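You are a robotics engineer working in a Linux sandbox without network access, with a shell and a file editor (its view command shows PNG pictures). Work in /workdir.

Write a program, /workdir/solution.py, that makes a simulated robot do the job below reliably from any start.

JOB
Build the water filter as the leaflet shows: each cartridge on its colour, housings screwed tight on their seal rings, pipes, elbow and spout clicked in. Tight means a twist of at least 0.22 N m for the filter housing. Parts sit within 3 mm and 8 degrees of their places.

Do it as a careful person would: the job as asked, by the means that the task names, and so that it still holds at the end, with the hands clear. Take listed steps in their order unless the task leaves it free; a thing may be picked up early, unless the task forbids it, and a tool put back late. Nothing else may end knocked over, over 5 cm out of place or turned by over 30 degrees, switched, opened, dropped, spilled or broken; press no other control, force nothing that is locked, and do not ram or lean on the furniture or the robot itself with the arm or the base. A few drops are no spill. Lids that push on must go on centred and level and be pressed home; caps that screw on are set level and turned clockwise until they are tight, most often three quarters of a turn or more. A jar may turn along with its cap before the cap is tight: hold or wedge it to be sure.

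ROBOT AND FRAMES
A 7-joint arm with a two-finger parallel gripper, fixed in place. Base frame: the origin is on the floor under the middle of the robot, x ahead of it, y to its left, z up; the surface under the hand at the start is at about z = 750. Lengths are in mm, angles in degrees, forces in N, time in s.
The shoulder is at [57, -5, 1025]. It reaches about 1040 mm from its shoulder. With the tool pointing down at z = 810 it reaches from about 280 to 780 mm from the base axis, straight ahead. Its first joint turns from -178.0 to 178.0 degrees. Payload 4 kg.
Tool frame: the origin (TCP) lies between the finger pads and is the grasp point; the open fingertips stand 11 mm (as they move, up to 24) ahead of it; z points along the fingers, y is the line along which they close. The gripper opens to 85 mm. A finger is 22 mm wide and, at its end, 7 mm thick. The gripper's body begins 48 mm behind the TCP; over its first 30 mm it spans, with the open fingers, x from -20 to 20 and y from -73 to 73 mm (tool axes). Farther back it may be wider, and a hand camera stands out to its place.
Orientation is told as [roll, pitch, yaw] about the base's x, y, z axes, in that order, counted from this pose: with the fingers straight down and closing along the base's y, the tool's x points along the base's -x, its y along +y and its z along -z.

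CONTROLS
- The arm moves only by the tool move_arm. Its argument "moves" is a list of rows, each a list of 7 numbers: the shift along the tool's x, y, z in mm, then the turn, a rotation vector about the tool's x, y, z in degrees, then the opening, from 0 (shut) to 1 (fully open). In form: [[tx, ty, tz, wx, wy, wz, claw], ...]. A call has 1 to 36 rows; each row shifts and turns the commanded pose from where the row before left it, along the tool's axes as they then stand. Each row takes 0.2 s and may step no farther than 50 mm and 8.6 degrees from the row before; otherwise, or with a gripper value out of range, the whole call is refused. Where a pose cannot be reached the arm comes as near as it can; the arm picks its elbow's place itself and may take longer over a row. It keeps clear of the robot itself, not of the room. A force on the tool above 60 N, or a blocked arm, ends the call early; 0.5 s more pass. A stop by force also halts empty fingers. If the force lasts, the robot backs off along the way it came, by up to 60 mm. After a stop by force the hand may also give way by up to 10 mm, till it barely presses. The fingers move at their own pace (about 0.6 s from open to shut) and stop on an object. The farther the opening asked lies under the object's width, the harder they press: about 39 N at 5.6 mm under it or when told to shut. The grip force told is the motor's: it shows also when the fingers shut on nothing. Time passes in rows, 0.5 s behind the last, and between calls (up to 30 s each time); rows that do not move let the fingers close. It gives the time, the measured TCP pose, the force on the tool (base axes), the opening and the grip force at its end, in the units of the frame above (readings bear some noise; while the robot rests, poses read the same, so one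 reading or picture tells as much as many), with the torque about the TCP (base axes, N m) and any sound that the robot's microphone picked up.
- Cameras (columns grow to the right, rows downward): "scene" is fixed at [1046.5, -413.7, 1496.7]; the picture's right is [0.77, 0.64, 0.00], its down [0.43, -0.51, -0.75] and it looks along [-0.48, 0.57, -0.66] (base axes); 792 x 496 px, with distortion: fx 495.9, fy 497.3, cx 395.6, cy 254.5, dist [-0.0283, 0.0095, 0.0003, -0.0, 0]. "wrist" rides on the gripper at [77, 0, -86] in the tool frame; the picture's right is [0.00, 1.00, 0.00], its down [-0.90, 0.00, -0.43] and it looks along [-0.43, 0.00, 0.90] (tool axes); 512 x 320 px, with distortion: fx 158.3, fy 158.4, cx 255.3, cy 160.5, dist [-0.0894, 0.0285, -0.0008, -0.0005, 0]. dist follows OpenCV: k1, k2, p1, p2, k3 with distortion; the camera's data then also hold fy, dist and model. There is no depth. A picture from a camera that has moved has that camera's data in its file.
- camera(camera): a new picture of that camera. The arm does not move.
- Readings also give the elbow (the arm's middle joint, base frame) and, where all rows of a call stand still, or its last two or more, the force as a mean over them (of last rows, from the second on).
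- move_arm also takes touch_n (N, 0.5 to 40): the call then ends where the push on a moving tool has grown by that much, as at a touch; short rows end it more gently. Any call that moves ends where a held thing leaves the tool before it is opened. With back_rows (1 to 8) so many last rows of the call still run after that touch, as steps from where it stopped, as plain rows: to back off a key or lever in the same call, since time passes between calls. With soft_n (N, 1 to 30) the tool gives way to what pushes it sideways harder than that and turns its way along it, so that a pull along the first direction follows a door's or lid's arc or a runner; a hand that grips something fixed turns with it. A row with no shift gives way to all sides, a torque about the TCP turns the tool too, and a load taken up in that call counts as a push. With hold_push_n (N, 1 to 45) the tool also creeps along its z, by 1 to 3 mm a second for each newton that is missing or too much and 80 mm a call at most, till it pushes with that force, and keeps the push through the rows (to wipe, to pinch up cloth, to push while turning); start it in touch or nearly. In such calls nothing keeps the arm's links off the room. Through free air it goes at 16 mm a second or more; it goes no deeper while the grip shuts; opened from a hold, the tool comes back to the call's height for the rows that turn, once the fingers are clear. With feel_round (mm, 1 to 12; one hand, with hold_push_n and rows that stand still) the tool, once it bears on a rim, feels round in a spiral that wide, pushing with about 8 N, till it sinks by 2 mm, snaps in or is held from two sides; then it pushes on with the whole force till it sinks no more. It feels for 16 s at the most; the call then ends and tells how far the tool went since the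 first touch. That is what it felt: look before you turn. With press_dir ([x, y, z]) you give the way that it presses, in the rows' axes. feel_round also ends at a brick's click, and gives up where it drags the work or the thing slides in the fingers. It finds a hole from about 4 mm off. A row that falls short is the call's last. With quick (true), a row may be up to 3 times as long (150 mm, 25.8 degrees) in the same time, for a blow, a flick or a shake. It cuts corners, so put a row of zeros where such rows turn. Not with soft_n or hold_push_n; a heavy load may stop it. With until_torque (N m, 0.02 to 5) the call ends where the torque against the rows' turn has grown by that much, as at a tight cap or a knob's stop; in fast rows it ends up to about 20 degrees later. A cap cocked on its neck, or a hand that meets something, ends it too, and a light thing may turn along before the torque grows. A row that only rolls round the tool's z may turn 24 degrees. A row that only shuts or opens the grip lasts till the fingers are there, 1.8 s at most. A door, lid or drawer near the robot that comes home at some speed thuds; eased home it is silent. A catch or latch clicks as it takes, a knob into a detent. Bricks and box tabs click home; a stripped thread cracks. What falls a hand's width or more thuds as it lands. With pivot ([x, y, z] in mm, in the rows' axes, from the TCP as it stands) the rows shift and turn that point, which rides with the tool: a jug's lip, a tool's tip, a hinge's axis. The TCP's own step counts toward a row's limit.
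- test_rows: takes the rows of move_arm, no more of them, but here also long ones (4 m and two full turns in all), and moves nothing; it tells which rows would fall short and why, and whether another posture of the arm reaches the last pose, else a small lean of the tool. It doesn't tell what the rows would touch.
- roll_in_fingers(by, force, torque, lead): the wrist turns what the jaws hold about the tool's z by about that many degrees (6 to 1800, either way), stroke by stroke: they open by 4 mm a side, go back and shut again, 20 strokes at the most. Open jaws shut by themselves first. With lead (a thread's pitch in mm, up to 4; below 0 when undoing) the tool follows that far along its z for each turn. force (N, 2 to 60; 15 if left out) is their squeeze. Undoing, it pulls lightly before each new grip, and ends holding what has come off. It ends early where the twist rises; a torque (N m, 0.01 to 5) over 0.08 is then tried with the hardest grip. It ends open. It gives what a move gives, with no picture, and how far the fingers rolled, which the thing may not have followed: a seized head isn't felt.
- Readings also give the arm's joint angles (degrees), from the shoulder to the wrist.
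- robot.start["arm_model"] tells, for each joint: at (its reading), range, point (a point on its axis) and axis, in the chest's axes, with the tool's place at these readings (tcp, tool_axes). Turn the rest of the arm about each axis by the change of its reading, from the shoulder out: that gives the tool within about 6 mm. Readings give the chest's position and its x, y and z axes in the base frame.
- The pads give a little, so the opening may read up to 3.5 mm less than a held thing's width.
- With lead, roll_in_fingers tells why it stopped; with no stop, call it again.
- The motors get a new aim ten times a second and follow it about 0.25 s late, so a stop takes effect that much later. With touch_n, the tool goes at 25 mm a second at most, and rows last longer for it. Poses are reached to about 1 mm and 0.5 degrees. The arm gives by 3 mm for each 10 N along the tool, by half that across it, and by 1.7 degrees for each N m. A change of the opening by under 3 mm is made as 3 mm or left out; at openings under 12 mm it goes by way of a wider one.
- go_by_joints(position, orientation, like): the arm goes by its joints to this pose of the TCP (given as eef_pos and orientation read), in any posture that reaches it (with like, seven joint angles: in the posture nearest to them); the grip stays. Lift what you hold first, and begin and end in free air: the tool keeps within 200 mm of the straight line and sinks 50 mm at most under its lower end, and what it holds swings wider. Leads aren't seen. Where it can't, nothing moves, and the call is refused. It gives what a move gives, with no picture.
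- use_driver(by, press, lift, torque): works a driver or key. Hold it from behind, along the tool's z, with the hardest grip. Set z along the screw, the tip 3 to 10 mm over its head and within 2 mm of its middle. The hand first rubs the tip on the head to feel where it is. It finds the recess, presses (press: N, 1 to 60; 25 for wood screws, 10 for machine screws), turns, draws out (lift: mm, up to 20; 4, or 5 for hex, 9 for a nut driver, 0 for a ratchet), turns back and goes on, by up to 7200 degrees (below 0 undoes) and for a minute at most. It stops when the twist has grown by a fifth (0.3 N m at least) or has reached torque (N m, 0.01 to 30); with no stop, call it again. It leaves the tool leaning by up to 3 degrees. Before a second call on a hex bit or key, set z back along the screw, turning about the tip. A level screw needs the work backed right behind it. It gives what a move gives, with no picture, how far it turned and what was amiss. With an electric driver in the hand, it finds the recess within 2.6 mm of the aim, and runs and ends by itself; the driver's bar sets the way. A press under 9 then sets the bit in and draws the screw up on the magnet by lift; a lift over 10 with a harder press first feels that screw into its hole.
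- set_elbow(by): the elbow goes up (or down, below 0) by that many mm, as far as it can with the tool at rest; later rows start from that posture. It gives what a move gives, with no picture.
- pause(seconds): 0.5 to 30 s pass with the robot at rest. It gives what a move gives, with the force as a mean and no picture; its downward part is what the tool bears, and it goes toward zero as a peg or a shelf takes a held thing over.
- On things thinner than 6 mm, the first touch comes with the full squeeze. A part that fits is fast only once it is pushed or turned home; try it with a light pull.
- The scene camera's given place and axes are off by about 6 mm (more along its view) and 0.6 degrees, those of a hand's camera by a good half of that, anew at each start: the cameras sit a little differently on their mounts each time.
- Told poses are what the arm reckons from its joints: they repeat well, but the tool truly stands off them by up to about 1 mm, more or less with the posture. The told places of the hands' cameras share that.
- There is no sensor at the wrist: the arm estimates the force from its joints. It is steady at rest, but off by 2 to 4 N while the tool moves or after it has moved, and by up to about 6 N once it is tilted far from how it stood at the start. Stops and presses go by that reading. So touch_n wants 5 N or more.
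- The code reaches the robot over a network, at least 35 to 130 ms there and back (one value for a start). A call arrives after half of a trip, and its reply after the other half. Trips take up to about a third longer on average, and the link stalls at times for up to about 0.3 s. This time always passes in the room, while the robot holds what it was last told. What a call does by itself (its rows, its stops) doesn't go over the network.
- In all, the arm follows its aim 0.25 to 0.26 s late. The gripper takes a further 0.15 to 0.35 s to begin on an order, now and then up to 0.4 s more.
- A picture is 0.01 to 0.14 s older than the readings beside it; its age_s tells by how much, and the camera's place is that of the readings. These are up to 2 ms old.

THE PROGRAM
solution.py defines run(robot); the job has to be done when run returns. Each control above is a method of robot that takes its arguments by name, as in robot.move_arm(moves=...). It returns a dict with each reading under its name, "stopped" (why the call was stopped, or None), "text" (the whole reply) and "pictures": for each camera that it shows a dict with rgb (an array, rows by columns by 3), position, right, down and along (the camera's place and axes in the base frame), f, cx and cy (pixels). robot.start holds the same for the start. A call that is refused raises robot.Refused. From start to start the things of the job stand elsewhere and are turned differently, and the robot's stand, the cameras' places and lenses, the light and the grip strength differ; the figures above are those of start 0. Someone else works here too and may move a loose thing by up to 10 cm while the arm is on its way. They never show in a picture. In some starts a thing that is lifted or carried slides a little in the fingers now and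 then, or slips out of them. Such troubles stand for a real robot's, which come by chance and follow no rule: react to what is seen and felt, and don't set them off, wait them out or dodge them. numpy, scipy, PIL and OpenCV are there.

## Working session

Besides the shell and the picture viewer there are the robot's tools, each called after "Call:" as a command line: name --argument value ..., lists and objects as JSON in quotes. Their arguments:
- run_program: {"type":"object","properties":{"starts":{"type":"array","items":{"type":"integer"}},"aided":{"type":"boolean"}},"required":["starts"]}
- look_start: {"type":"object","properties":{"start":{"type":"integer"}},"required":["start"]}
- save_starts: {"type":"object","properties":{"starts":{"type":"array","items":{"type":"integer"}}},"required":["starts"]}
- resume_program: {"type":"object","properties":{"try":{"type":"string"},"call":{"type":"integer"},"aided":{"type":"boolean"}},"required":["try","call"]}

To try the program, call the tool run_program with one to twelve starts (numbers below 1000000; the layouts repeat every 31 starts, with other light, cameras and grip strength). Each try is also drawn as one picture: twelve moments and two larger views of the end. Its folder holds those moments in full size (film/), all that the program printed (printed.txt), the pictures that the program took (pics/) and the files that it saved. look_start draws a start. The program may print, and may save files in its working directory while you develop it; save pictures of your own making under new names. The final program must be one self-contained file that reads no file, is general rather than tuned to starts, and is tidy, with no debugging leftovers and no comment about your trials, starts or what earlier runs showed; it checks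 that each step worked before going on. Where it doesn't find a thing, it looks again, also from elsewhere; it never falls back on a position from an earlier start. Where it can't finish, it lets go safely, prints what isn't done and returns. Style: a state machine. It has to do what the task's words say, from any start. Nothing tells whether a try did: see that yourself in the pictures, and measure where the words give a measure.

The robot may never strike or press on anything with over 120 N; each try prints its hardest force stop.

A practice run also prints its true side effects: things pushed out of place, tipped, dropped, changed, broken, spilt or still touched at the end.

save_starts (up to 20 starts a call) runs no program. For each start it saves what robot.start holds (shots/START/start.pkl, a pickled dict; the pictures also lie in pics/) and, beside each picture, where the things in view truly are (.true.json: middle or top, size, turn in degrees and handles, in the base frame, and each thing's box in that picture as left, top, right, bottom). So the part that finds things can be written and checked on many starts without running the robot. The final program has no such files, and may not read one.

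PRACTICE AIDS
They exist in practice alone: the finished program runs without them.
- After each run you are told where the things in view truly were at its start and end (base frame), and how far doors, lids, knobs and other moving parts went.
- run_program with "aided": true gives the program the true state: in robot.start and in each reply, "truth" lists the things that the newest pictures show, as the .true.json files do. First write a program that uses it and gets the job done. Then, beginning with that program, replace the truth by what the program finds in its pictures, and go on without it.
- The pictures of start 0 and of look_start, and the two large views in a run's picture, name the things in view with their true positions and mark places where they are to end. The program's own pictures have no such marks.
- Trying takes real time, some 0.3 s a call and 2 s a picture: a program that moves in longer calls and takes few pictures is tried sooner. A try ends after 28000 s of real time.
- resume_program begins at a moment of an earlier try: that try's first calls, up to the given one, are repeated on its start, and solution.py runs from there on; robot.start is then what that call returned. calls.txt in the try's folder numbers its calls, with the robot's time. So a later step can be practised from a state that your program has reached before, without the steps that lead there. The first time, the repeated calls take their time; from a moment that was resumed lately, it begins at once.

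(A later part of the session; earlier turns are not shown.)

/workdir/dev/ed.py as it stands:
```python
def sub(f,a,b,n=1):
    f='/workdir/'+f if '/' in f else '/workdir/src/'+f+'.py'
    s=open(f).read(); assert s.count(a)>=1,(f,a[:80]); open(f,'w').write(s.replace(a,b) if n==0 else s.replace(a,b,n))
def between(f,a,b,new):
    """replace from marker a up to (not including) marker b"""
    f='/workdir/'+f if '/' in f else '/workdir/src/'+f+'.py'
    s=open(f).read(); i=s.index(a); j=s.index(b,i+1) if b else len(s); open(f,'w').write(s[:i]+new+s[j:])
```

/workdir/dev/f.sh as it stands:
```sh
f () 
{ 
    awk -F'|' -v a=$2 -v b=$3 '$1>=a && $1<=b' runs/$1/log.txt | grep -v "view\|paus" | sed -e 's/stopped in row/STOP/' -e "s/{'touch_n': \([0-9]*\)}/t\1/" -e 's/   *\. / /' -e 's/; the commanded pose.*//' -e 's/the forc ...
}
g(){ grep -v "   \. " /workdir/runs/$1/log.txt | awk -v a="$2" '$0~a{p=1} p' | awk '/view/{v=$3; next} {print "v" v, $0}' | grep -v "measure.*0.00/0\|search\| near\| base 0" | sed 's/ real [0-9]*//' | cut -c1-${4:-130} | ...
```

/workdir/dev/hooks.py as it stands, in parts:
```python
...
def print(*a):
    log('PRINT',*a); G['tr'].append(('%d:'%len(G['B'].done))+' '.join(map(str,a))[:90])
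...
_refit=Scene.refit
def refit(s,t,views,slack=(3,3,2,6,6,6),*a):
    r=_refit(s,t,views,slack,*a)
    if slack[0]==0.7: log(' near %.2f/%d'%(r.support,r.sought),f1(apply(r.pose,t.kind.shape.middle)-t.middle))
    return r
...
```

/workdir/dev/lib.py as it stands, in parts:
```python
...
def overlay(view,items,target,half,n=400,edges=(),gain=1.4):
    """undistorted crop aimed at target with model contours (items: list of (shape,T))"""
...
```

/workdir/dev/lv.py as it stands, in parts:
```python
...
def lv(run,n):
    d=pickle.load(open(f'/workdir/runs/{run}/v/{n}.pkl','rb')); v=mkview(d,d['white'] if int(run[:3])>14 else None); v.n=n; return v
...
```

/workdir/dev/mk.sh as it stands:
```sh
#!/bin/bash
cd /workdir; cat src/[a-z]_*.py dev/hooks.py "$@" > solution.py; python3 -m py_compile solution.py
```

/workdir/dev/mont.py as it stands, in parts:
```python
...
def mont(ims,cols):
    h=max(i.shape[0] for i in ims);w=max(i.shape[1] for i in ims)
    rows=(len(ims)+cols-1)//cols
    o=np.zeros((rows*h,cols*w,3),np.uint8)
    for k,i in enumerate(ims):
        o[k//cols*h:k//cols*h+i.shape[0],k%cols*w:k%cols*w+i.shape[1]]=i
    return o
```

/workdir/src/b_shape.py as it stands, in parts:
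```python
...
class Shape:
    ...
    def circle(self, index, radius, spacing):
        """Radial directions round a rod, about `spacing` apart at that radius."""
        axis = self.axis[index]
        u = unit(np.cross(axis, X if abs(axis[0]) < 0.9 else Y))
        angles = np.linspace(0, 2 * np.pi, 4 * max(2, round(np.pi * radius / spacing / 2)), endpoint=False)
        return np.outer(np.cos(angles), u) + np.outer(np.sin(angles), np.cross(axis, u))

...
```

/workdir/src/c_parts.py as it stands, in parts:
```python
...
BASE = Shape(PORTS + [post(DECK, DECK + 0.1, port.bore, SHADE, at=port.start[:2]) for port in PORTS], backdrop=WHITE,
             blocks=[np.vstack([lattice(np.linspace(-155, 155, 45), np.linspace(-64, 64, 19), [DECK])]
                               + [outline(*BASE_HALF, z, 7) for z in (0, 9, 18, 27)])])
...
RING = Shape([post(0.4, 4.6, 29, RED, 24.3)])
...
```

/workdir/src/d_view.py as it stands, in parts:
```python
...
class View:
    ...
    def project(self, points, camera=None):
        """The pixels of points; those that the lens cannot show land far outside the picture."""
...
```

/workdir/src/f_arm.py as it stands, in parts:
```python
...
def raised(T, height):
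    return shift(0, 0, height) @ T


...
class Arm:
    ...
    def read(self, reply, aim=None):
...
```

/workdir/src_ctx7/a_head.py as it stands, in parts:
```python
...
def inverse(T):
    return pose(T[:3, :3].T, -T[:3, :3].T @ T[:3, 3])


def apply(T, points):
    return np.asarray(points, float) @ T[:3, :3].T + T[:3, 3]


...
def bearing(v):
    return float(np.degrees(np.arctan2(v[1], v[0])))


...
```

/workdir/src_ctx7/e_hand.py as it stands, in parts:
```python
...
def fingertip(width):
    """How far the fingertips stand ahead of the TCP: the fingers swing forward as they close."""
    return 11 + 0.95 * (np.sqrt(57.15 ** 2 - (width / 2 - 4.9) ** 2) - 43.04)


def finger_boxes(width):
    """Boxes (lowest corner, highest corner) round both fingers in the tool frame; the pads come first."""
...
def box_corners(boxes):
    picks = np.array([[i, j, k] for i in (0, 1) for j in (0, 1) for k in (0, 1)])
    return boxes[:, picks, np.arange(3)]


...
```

Call:
run_program --starts '[3105,12403,15501,18608]'

```text
start 3105: the program ran to its end; ended at 72 s after 49 calls; force stops 0; side effects: none; picture: runs/021_start3105/film.png
truly, at the start (base frame, mm): filter base middle [482.0, 334.0, 781.0], turned -45.0 degrees; seal ring middle [310.0, 297.0, 766.0], turned -45.0 degrees; sediment cartridge middle [260.0, 400.0, 805.0], turned -43.0 degrees; seal ring middle [377.0, 230.0, 766.0], turned -45.0 degrees; carbon cartridge middle [212.0, 554.0, 805.0], turned 153.0 degrees; seal ring middle [444.0, 163.0, 766.0], turned -45.0 degrees; mineral cartridge middle [169.0, 456.0, 805.0], turned -131.0 degrees; filter housing middle [712.0, 192.0, 818.0], turned 130.0 degrees; filter housing middle [587.0, 45.0, 818.0], turned 159.0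 degrees; filter housing middle [509.0, 99.0, 818.0], turned 129.0 degrees; link pipe middle [362.0, 532.0, 775.0], turned -45.0 degrees; link pipe middle [186.0, 272.0, 758.0], turned 112.0 degrees; inlet elbow middle [304.0, 632.0, 765.0], turned -41.0 degrees; filter spout middle [740.0, 133.0, 828.0], turned -45.0 degrees; filter kit tray middle [439.0, 292.0, 770.0], turned -45.0 degrees
truly, at the end (base frame, mm): filter base middle [482.0, 334.0, 781.0], turned -45.0 degrees; seal ring middle [310.0, 297.0, 766.0], turned -45.0 degrees; sediment cartridge middle [260.0, 400.0, 805.0], turned -43.0 degrees; seal ring middle [377.0, 230.0, 766.0], turned -45.0 degrees; carbon cartridge middle [212.0, 554.0, 805.0], turned 153.0 degrees; seal ring middle [444.0, 163.0, 766.0], turned -45.0 degrees; mineral cartridge middle [169.0, 456.0, 805.0], turned -131.0 degrees; filter housing middle [712.0, 192.0, 818.0], turned 130.0 degrees; filter housing middle [587.0, 45.0, 818.0], turned 159.0 degrees; filter housing middle [509.0, 99.0, 818.0], turned 129.0 degrees; link pipe middle [362.0, 532.0, 775.0], turned -45.0 degrees; link pipe middle [186.0, 272.0, 758.0], turned 112.0 degrees; inlet elbow middle [304.0, 632.0, 765.0], turned -41.0 degrees; filter spout middle [740.0, 133.0, 828.0], turned -45.0 degrees; filter kit tray middle [439.0, 292.0, 770.0], turned -45.0 degrees
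find_missing
    self.search_holder(views)
    ~~~~~~~~~~~~~~~~~~^^^^^^^
  File "solution.py", line 1260, in search_holder
    fit = max((self.refit(Thing(SPOUTS, T), views, (1.5, 1.5, 0.2, 1.5, 1.5, 10), frame=T) for T in poses), key=lambda each: each.support)
  File "solution.py", line 1260, in <genexpr>
    fit = max((self.refit(Thing(SPOUTS, T), views, (1.5, 1.5, 0.2, 1.5, 1.5, 10), frame=T) for T in poses), key=lambda each: each.support)
               ~~~~~~~~~~^^^^^^^^^^^^^^^^^^^^^^^^^^^^^^^^^^^^^^^^^^^^^^^^^^^^^^^^^^^^^^^^^
TypeError: refit() got an unexpected keyword argument 'frame'

done 0 t=72 real=110

start 12403: the program ran to its end; ended at 884 s after 557 calls; force stops 0; side effects: none; picture: runs/021_start12403/film.png
truly, at the start (base frame, mm): filter base middle [643.0, 210.0, 781.0], turned -44.0 degrees; seal ring middle [472.0, 170.0, 766.0], turned -44.0 degrees; sediment cartridge middle [434.0, 416.0, 805.0], turned -81.0 degrees; seal ring middle [540.0, 104.0, 766.0], turned -44.0 degrees; carbon cartridge middle [432.0, 303.0, 805.0], turned -31.0 degrees; seal ring middle [608.0, 38.0, 766.0], turned -44.0 degrees; mineral cartridge middle [341.0, 324.0, 805.0], turned 66.0 degrees; filter housing middle [810.0, 84.0, 818.0], turned -102.0 degrees; filter housing middle [834.0, -45.0, 818.0], turned -44.0 degrees; filter housing middle [755.0, -75.0, 818.0], turned 115.0 degrees; link pipe middle [588.0, 534.0, 768.0], turned -174.0 degrees; link pipe middle [443.0, 559.0, 764.0], turned 133.0 degrees; inlet elbow middle [396.0, 164.0, 765.0], turned 119.0 degrees; filter spout middle [856.0, 13.0, 763.0], turned -13.0 degrees
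truly, at the end (base frame, mm): filter base middle [643.0, 210.0, 781.0], turned -44.0 degrees; seal ring middle [474.0, 166.0, 766.0], turned -16.0 degrees; sediment cartridge middle [434.0, 416.0, 805.0], turned -81.0 degrees; seal ring middle [540.0, 104.0, 766.0], turned -44.0 degrees; carbon cartridge middle [432.0, 303.0, 805.0], turned -31.0 degrees; seal ring middle [608.0, 38.0, 766.0], turned -44.0 degrees; mineral cartridge middle [341.0, 324.0, 805.0], turned 66.0 degrees; filter housing middle [810.0, 84.0, 818.0], turned -102.0 degrees; filter housing middle [386.0, 224.0, 782.0], turned 155.0 degrees; filter housing middle [755.0, -75.0, 818.0], turned 115.0 degrees; link pipe middle [583.0, 210.0, 812.0], turned 136.0 degrees; link pipe middle [644.0, 151.0, 812.0], turned -44.0 degrees; inlet elbow middle [512.0, 280.0, 811.0], turned -49.0 degrees; filter spout middle [692.0, 71.0, 864.0], turned -43.0 degrees; filter kit tray middle [601.0, 167.0, 770.0], turned -44.0 degrees; filter leaflet middle [865.0, 315.0, 883.0], turned -46.0 degrees
done 4 t=883 real=950 0:CARRY: the pipe slipped out of the fingers | 1:CARRY: the pipe slipped out of the fingers | 2:CARRY: the elbow slipped out of the fingers | 3:CARRY: the housing slipped out of the fingers

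start 15501: the program ran to its end; ended at 351 s after 235 calls; force stops 0; side effects: none; picture: runs/021_start15501/film.png
truly, at the start (base frame, mm): filter base middle [658.0, 359.0, 781.0], turned 133.0 degrees; seal ring middle [423.0, 366.0, 766.0], turned -47.0 degrees; sediment cartridge middle [443.0, 665.0, 805.0], turned 174.0 degrees; seal ring middle [488.0, 297.0, 766.0], turned -47.0 degrees; carbon cartridge middle [360.0, 470.0, 805.0], turned 25.0 degrees; seal ring middle [553.0, 228.0, 766.0], turned -47.0 degrees; mineral cartridge middle [239.0, 522.0, 805.0], turned 74.0 degrees; filter housing middle [902.0, 332.0, 813.0], turned -168.0 degrees; filter housing middle [781.0, 154.0, 818.0], turned -27.0 degrees; filter housing middle [667.0, 122.0, 818.0], turned 179.0 degrees; link pipe middle [502.0, 521.0, 773.0], turned -40.0 degrees; link pipe middle [330.0, 663.0, 771.0], turned 3.0 degrees; inlet elbow middle [350.0, 400.0, 763.0], turned 125.0 degrees; filter spout middle [855.0, 238.0, 763.0], turned 5.0 degrees; filter kit tray middle [552.0, 357.0, 770.0], turned -47.0 degrees
truly, at the end (base frame, mm): filter base middle [658.0, 359.0, 781.0], turned 133.0 degrees; seal ring middle [699.0, 281.0, 793.0], turned -19.0 degrees; sediment cartridge middle [443.0, 665.0, 805.0], turned 174.0 degrees; seal ring middle [641.0, 344.0, 793.0], turned -63.0 degrees; carbon cartridge middle [360.0, 470.0, 805.0], turned 25.0 degrees; seal ring middle [583.0, 406.0, 793.0], turned -47.0 degrees; mineral cartridge middle [239.0, 522.0, 805.0], turned 74.0 degrees; filter housing middle [902.0, 332.0, 813.0], turned -168.0 degrees; filter housing middle [781.0, 154.0, 818.0], turned -27.0 degrees; filter housing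 middle [667.0, 122.0, 818.0], turned 179.0 degrees; link pipe middle [502.0, 521.0, 773.0], turned -40.0 degrees; link pipe middle [330.0, 663.0, 771.0], turned 3.0 degrees; inlet elbow middle [350.0, 400.0, 763.0], turned 125.0 degrees; filter spout middle [855.0, 238.0, 763.0], turned 8.0 degrees; filter kit tray middle [552.0, 357.0, 770.0], turned -47.0 degrees; filter leaflet middle [772.0, 608.0, 883.0], turned -38.0 degrees
done 3 t=350 real=386

start 18608: the program ran to its end; ended at 616 s after 456 calls; force stops 0; side effects: filter base is still touched; picture: runs/021_start18608/film.png
truly, at the start (base frame, mm): filter base middle [639.0, 299.0, 781.0], turned -45.0 degrees; seal ring middle [467.0, 262.0, 766.0], turned -45.0 degrees; sediment cartridge middle [402.0, 310.0, 805.0], turned -78.0 degrees; seal ring middle [534.0, 194.0, 766.0], turned -45.0 degrees; carbon cartridge middle [408.0, 408.0, 805.0], turned 20.0 degrees; seal ring middle [601.0, 127.0, 766.0], turned -45.0 degrees; mineral cartridge middle [298.0, 424.0, 805.0], turned -3.0 degrees; filter housing middle [821.0, 134.0, 818.0], turned 43.0 degrees; filter housing middle [771.0, 1.0, 818.0], turned -74.0 degrees; filter housing middle [699.0, 41.0, 818.0], turned -45.0 degrees; link pipe middle [485.0, 518.0, 775.0], turned 160.0 degrees; link pipe middle [279.0, 330.0, 771.0], turned -145.0 degrees; inlet elbow middle [350.0, 489.0, 763.0], turned 130.0 degrees; filter spout middle [620.0, 51.0, 766.0], turned -135.0 degrees
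truly, at the end (base frame, mm): filter base middle [639.0, 299.0, 781.0], turned -45.0 degrees; seal ring middle [593.0, 374.0, 793.0], turned -64.0 degrees; sediment cartridge middle [402.0, 310.0, 805.0], turned -78.0 degrees; seal ring middle [653.0, 314.0, 793.0], turned 24.0 degrees; carbon cartridge middle [408.0, 408.0, 805.0], turned 20.0 degrees; seal ring middle [589.0, 282.0, 793.0], turned -27.0 degrees; mineral cartridge middle [298.0, 424.0, 805.0], turned -3.0 degrees; filter housing middle [821.0, 134.0, 818.0], turned 43.0 degrees; filter housing middle [771.0, 1.0, 818.0], turned -74.0 degrees; filter housing middle [699.0, 41.0, 818.0], turned -45.0 degrees; link pipe middle [485.0, 518.0, 775.0], turned 160.0 degrees; link pipe middle [280.0, 330.0, 771.0], turned -145.0 degrees; inlet elbow middle [350.0, 489.0, 763.0], turned 130.0 degrees; filter spout middle [620.0, 51.0, 766.0], turned -135.0 degrees; filter kit tray middle [596.0, 257.0, 770.0], turned -45.0 degrees; filter leaflet middle [818.0, 489.0, 883.0], turned -38.0 degrees
done 2 t=616 real=637 0:CARRY: the seal ring slipped out of the fingers | 1:CARRY: the seal ring slipped out of the fingers | 2:PICK: a move ended early: stopped in row 3: the force on the tool changed by as much as wa | 2:PICK: a move ended early: stopped in row 3: the force on the tool changed by as much as wa | 2:PICK: a move ended early: stopped in row 4: the force on the tool changed by as much as wa | 2:PICK: a move ended early: stopped in row 4: the force on the tool changed by as much as wa | 2:PICK: a move ended early: stopped in row 3: the force on the tool changed by as much as wa | 2:SKIP seal ring
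```

```bash
cd /workdir; python3 - <<'E'
exec(open('/workdir/dev/ed.py').read())
sub('dev/hooks.py',"def refit(s,t,views,slack=(3,3,2,6,6,6),*a):\n    r=_refit(s,t,views,slack,*a)","def refit(s,t,views,slack=(3,3,2,6,6,6),*a,**k):\n    r=_refit(s,t,views,slack,*a,**k)")
E
. dev/f.sh; g 021_start18608 "NEXT_STEP 2" 200 150 | grep "plan\|measure seal\|PRINT" | head -22; n=$(grep "PICK: a move" runs/021_start18608/log.txt | head -1 | cut -d'|' -f1); f 021_start18608 $((n-3)) $n; g 021_start12403 "CHECK 2" 12; cat /tmp/t8a.txt
```

```text
v62 256|362  measure seal ring 1.00/209 moved [-0.2 0.4 -0.4] at [589.4 281.5 793.8] up [-0.0, 0.01, 1.0]
v62 256|362  plan seal ring seat yaw -59 cost 2.8 w6 gc0.0 lean 0>0 r 645>743
v63 262|371  measure seal ring 0.97/337 moved [-0.0 -0.1 0.0] at [589.4 281.4 793.8] up [0.0, 0.01, 1.0]
v63 264|374 PRINT PICK: a move ended early: stopped in row 3: the force on the tool changed by as much as was asked; the commanded pose now lies on th
v75 304|420  measure seal ring 1.00/210 moved [-0.4 -0.1 0.3] at [589.3 281.4 793.8] up [-0.0, 0.01, 1.0]
v75 304|420  plan seal ring seat yaw -165 cost 2.8 w6 gc0.0 lean 0>0 r 633>741
v76 310|430  measure seal ring 0.97/342 moved [0.2 -0.1 0.6] at [589.5 281.3 794.4] up [-0.0, -0.0, 1.0]
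v76 312|432 PRINT PICK: a move ended early: stopped in row 3: the force on the tool changed by as much as was asked; the commanded pose now lies on th
v88 352|480  measure seal ring 1.00/212 moved [0.1 -0.3 0.3] at [589.7 281.2 794.0] up [0.0, 0.01, 1.0]
v88 352|480  plan seal ring seat yaw -59 cost 5.1 w6 gc0.0 lean 0>0 r 646>743
v89 358|493  measure seal ring 0.99/344 moved [-0.0 0.0 0.2] at [589.7 281.3 794.2] up [0.0, 0.0, 1.0]
v89 360|495 PRINT PICK: a move ended early: stopped in row 4: the force on the tool changed by as much as was asked; the commanded pose now lies on th
v101 400|542  measure seal ring 1.00/210 moved [-0.3 -0.1 0.4] at [589.5 281.4 793.8] up [0.0, 0.02, 1.0]
v101 400|542  plan seal ring seat yaw -165 cost 5.2 w6 gc0.0 lean 1>0 r 634>741
v102 406|556  measure seal ring 0.96/339 moved [0.2 -0.1 0.5] at [589.7 281.2 794.2] up [0.0, 0.0, 1.0]
v102 408|558 PRINT PICK: a move ended early: stopped in row 4: the force on the tool changed by as much as was asked; the commanded pose now lies on t
v114 448|602  measure seal ring 1.00/210 moved [-0.1 -0.3 0.4] at [589.5 281.3 793.9] up [-0.0, 0.01, 1.0]
v114 448|602  plan seal ring seat yaw -59 cost 7.6 w6 gc0.0 lean 0>0 r 647>743
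v115 454|614  measure seal ring 0.98/335 moved [-0.1 -0.0 0.1] at [589.5 281.3 794.1] up [-0.0, 0.0, 1.0]
v115 456|616 PRINT PICK: a move ended early: stopped in row 3: the force on the tool changed by as much as was asked; the commanded pose now lies on t
v115 456|616 PRINT SKIP seal ring
262  measure seal ring 0.97/337 moved [-0.0 -0.1 0.0] at [589.4 281.4 793.8] up [0.0, 0.01, 1.0]
262  near 0.92/126 [-0.1 -0.1 -0.1]
263 move 1  p [593.1 255.0 831.0] F [0.0 1.6 0.0] Mz -0.01 w 20.8   
264 move 3 t9 p [592.7 255.0 823.4] F [0.0 1.2 1.7] Mz 0.16 w 20.8 STOP 3: touch
264 PRINT PICK: a move ended early: STOP 3: touch
264 RECOVER 2 seal ring real 415
v 361|563 CHECK 2 elbow
v83 367|574  atseat 0.93/145 [0.1 0.1 -0.5 0.8 -1.2 -163.4]
v83 367|574 SWIVEL 2 elbow
v83 377|608 CHECK 2 elbow
v85 383|616  atseat 0.91/100 [0.0 0.1 0.8 -0.9 -0.8 -0.1]
v85 383|616 NEXT_STEP 3 spout
v85 383|616 LOCATE 3 spout
v87 390|625  measure spout 0.80/207 moved [-0.7 0.0 -0.6] at [858.2 10.5 765.6] up [-1.0, 0.04, -0.05]
v87 390|625 PLAN 3 spout
v87 390|625  plan housing park cost 11.7 w33 gc0.0 lean 20>19 r 827>532
v87 390|625 PICK 3 spout
v88 395|646  measure housing 0.94/203 moved [0.0 -0.0 -0.0] at [833.8 -47.3 818.3] up [0.0, 0.0, 1.0]
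start32 3 seal ri [-39.0, 65.0]  r697 yaw-132 NONE t5
start32 11 housing [86.0, -133.0]  r864 yaw-161 NONE t4
start39 9 housing [69.0, -98.0]  r643 yaw4 NONE t5
start53 3 seal ri [-21.0, -51.0]  r682 yaw45 NONE t6
start115 10 housing [309.0, -79.0]  r806 yaw62 NONE t4
start109 11 housing [194.0, 53.0]  r835 yaw100 NONE t4
failed 6 of 60
```

```bash
cd /workdir; . dev/f.sh; grep -B1 "PICK: a move" runs/021_start18608/log.txt | grep "move 3\|move 4" | cut -c1-90; python3 - <<'E'
exec(open('dev/lv.py').read().split("if __name__")[0])
r='021_start18608'; ims=[]
for n in (62,63,76):
    v=lv(r,n); d=v.d; k,T=d['things'][d['part']]
    ims.append(overlay(v,[(RING,T),(BASE,d['base'])],apply(T,RING.middle),70,n=400))
    if n>62:
        tool=raised(v.tool,-45); B=inverse(d['base'])@tool; print(B[:3,3],bearing(B[:3,1])); c=box_corners(finger_boxes(20.8))
        for b in c[:4]: p=apply(B,b); print(p[p[:,2]<p[:,2].min()+1].round(1).tolist())
cv2.imwrite('dev/z.png',mont(ims,3))
E
```

```text
264|374    . move 3 {'touch_n': 9} p [592.7 255.0 823.4] F [0.0 1.2 1.7] Mz 0.16 w 20.8 st
312|432    . move 3 {'touch_n': 9} p [563.6 289.0 823.3] F [1.7 1.7 1.4] Mz 0.07 w 20.4 st
360|495    . move 4 {'touch_n': 9} p [593.6 254.9 823.4] F [1.6 -0.5 0.2] Mz 0.04 w 20.4 s
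408|558    . move 4 {'touch_n': 9} p [564.8 289.2 823.5] F [1.3 0.0 0.3] Mz 0.21 w 21.2 st
456|616    . move 3 {'touch_n': 9} p [595.1 255.3 823.4] F [0.6 0.9 0.3] Mz 0.11 w 20.4 st
[ -0.32 -63.25  61.59] -37.84201225456554
[[1.2, -78.5, 37.6], [7.1, -83.1, 37.6], [14.7, -61.2, 37.4], [20.6, -65.8, 37.5]]
[[-21.2, -61.2, 37.4], [-15.3, -65.8, 37.4], [-7.7, -43.8, 37.2], [-1.8, -48.4, 37.3]]
[[1.1, -78.4, 57.6], [10.6, -85.7, 57.7], [14.6, -61.0, 57.4], [24.1, -68.3, 57.5]]
[[-24.8, -58.2, 57.4], [-15.3, -65.6, 57.4], [-11.3, -40.9, 57.2], [-1.8, -48.2, 57.3]]
[-43.42 -60.79  62.65] 30.272440603963453
[[-28.8, -65.1, 38.6], [-22.3, -61.4, 38.6], [-39.9, -46.1, 38.4], [-33.4, -42.4, 38.5]]
[[-53.3, -79.4, 38.5], [-46.8, -75.6, 38.5], [-64.3, -60.4, 38.4], [-57.9, -56.6, 38.4]]
[[-28.9, -65.1, 58.6], [-18.5, -59.0, 58.6], [-40.0, -46.1, 58.4], [-29.6, -40.0, 58.5]]
[[-57.2, -81.6, 58.5], [-46.8, -75.5, 58.5], [-68.3, -62.6, 58.4], [-57.9, -56.5, 58.4]]
```

View /workdir/dev/z.png

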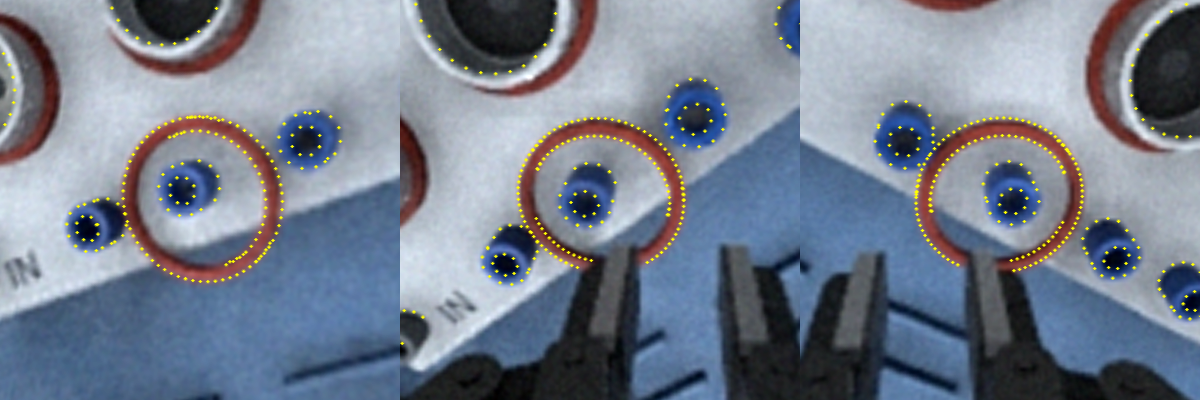

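```bash
cd /workdir; python3 - <<'E'
exec(open('dev/lv.py').read().split("if __name__")[0])
ims=[]
for r,n in (('021_start18608',63),('021_start18608',62),('019_start3126',32)):
    v=lv(r,n); w=v.width; tip=fingertip(w); S=8
    c=v.project(apply(v.tool,[(0,w/2+8,tip-22)]))[0]; x0,y0=int(c[0]-40),int(c[1]-35)
    im=cv2.resize((255*(v.rgb[y0:y0+80,x0:x0+80,::-1]/255.)**0.55).astype(np.uint8),None,fx=S,fy=S,interpolation=cv2.INTER_CUBIC)
    def P(p): q=(v.project(apply(v.tool,[p]))[0]-[x0,y0]+.5)*S; return (int(q[0]),int(q[1]))
    for x,col in ((11,(0,255,255)),(6,(0,0,255))):
        for dy in (0,7,12,17):
            for dz in (0,5,10,20,30): cv2.circle(im,P((x,w/2+dy,tip-dz)),3,col,-1)
    ims.append(im); print(w)
cv2.imwrite('dev/z.png',np.hstack(ims))
E
```

```text
20.8
85.3
20.7
```

View /workdir/dev/z.png

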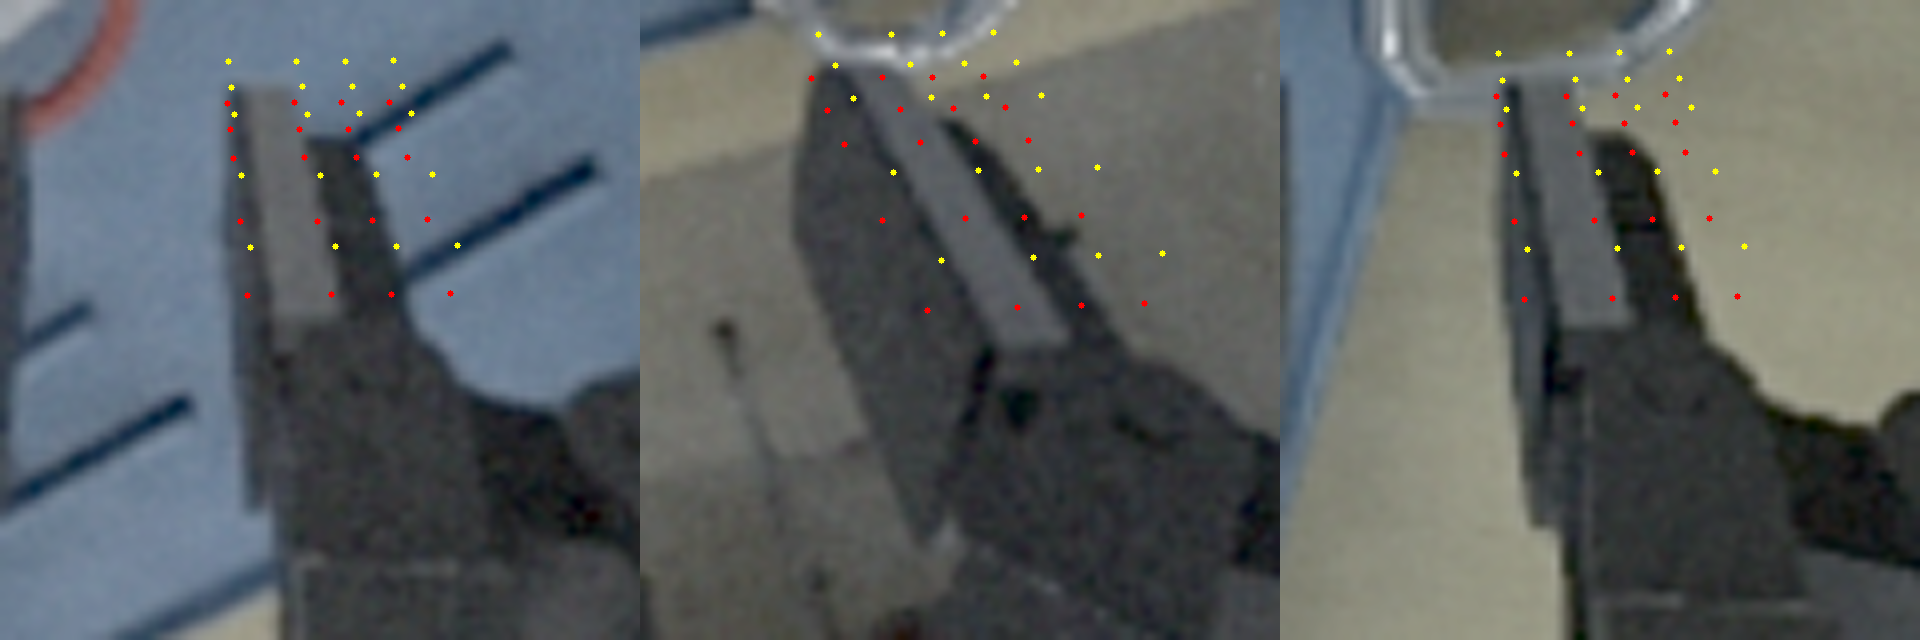

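```bash
cd /workdir; wc -l src/*.py; cat src/e_hand.py
```

```text
    92 src/a_head.py
   123 src/b_shape.py
    47 src/c_parts.py
   247 src/d_view.py
   101 src/d_w_search.py
    66 src/e_hand.py
   248 src/f_arm.py
   132 src/g_kinds.py
   220 src/h_scene.py
   255 src/i_plan.py
   102 src/j_move.py
   550 src/k_machine.py
  2183 total
# ---------------------------------------------------------------------------------------------- the hand

FULL_WIDTH = 85.0


def fingertip(width):
    """How far the fingertips stand ahead of the TCP: the fingers swing forward as they close."""
    return 11 + 0.95 * (np.sqrt(57.15 ** 2 - (width / 2 - 4.9) ** 2) - 43.04)


def finger_boxes(width):
    """Boxes (lowest corner, highest corner) round both fingers in the tool frame; the pads come first."""
    half, tip = width / 2, fingertip(width)
    boxes = []
    for x, inner, outer, back, front in (
            (11, half, half + 7.5, tip - 20, tip),
            (11, half, half + 12, tip - 38, tip - 20),
            (14, half + 2, half + 22, tip - 46, tip - 34),
            (20, half + 2, half + 32, tip - 60, tip - 42),
            (20, min(half + 2, 0.5 * half + 6), max(half + 32, 58 + 0.3 * half), -95, tip - 60)):
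        boxes += [((-x, inner, back), (x, outer, front)), ((-x, -outer, back), (x, -inner, front))]
    return np.array(boxes)


BODY_BOXES = np.array([
    ((-22, -38, -100), (22, 38, -60)),       # palm
    ((-40, -42, -150), (40, 42, -96)),       # gripper housing
    ((-47, -47, -340), (47, 47, -140)),      # wrist
    ((60, -22, -122), (100, 22, -78)),       # hand camera
    ((30, -15, -140), (80, 15, -102)),       # its bracket
    ((30, -48, -200), (90, 48, -143)),       # sensor head on the wrist
    ((-60, -26, -140), (-30, 26, -88)),      # block opposite the camera
], float)


def hand_boxes(width):
    return np.vstack([finger_boxes(width), BODY_BOXES])


BOX_MARGINS = np.repeat([1.0, 2.0, 3.0, 4.0, 5.0, 8.0], [2, 2, 2, 2, 2, len(BODY_BOXES)])
OWN_MARGINS = np.repeat([-0.5, 5.0], [10, len(BODY_BOXES)])  # toward the part that the hand comes for


def box_corners(boxes):
    picks = np.array([[i, j, k] for i in (0, 1) for j in (0, 1) for k in (0, 1)])
    return boxes[:, picks, np.arange(3)]


def box_distance(boxes, points):
    """The distance from each box to the nearest of the points; negative if one is inside."""
    if not len(points):
        return np.full(len(boxes), np.inf)
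    gap = np.maximum(boxes[:, None, 0] - points, points - boxes[:, None, 1])
    return (np.linalg.norm(np.maximum(gap, 0), axis=2) + np.minimum(gap.max(2), 0)).min(1)


def mask_hand(view, tool, width):
    """Mark the pixels that the hand covers."""
    view.free[:] = 1
    for corners in box_corners(np.vstack([finger_boxes(width), BODY_BOXES[:1]])):
        points = np.vstack([(corners[:, None] * (1 - k) + corners * k).reshape(-1, 3) for k in (0, 0.25, 0.5)])
        outline = cv2.convexHull(np.int32(view.project(apply(tool, points)) * 8))
        cv2.fillConvexPoly(view.free, outline, 0, shift=3)
    view.free = cv2.erode(view.free, np.ones((3, 3), np.uint8))
```

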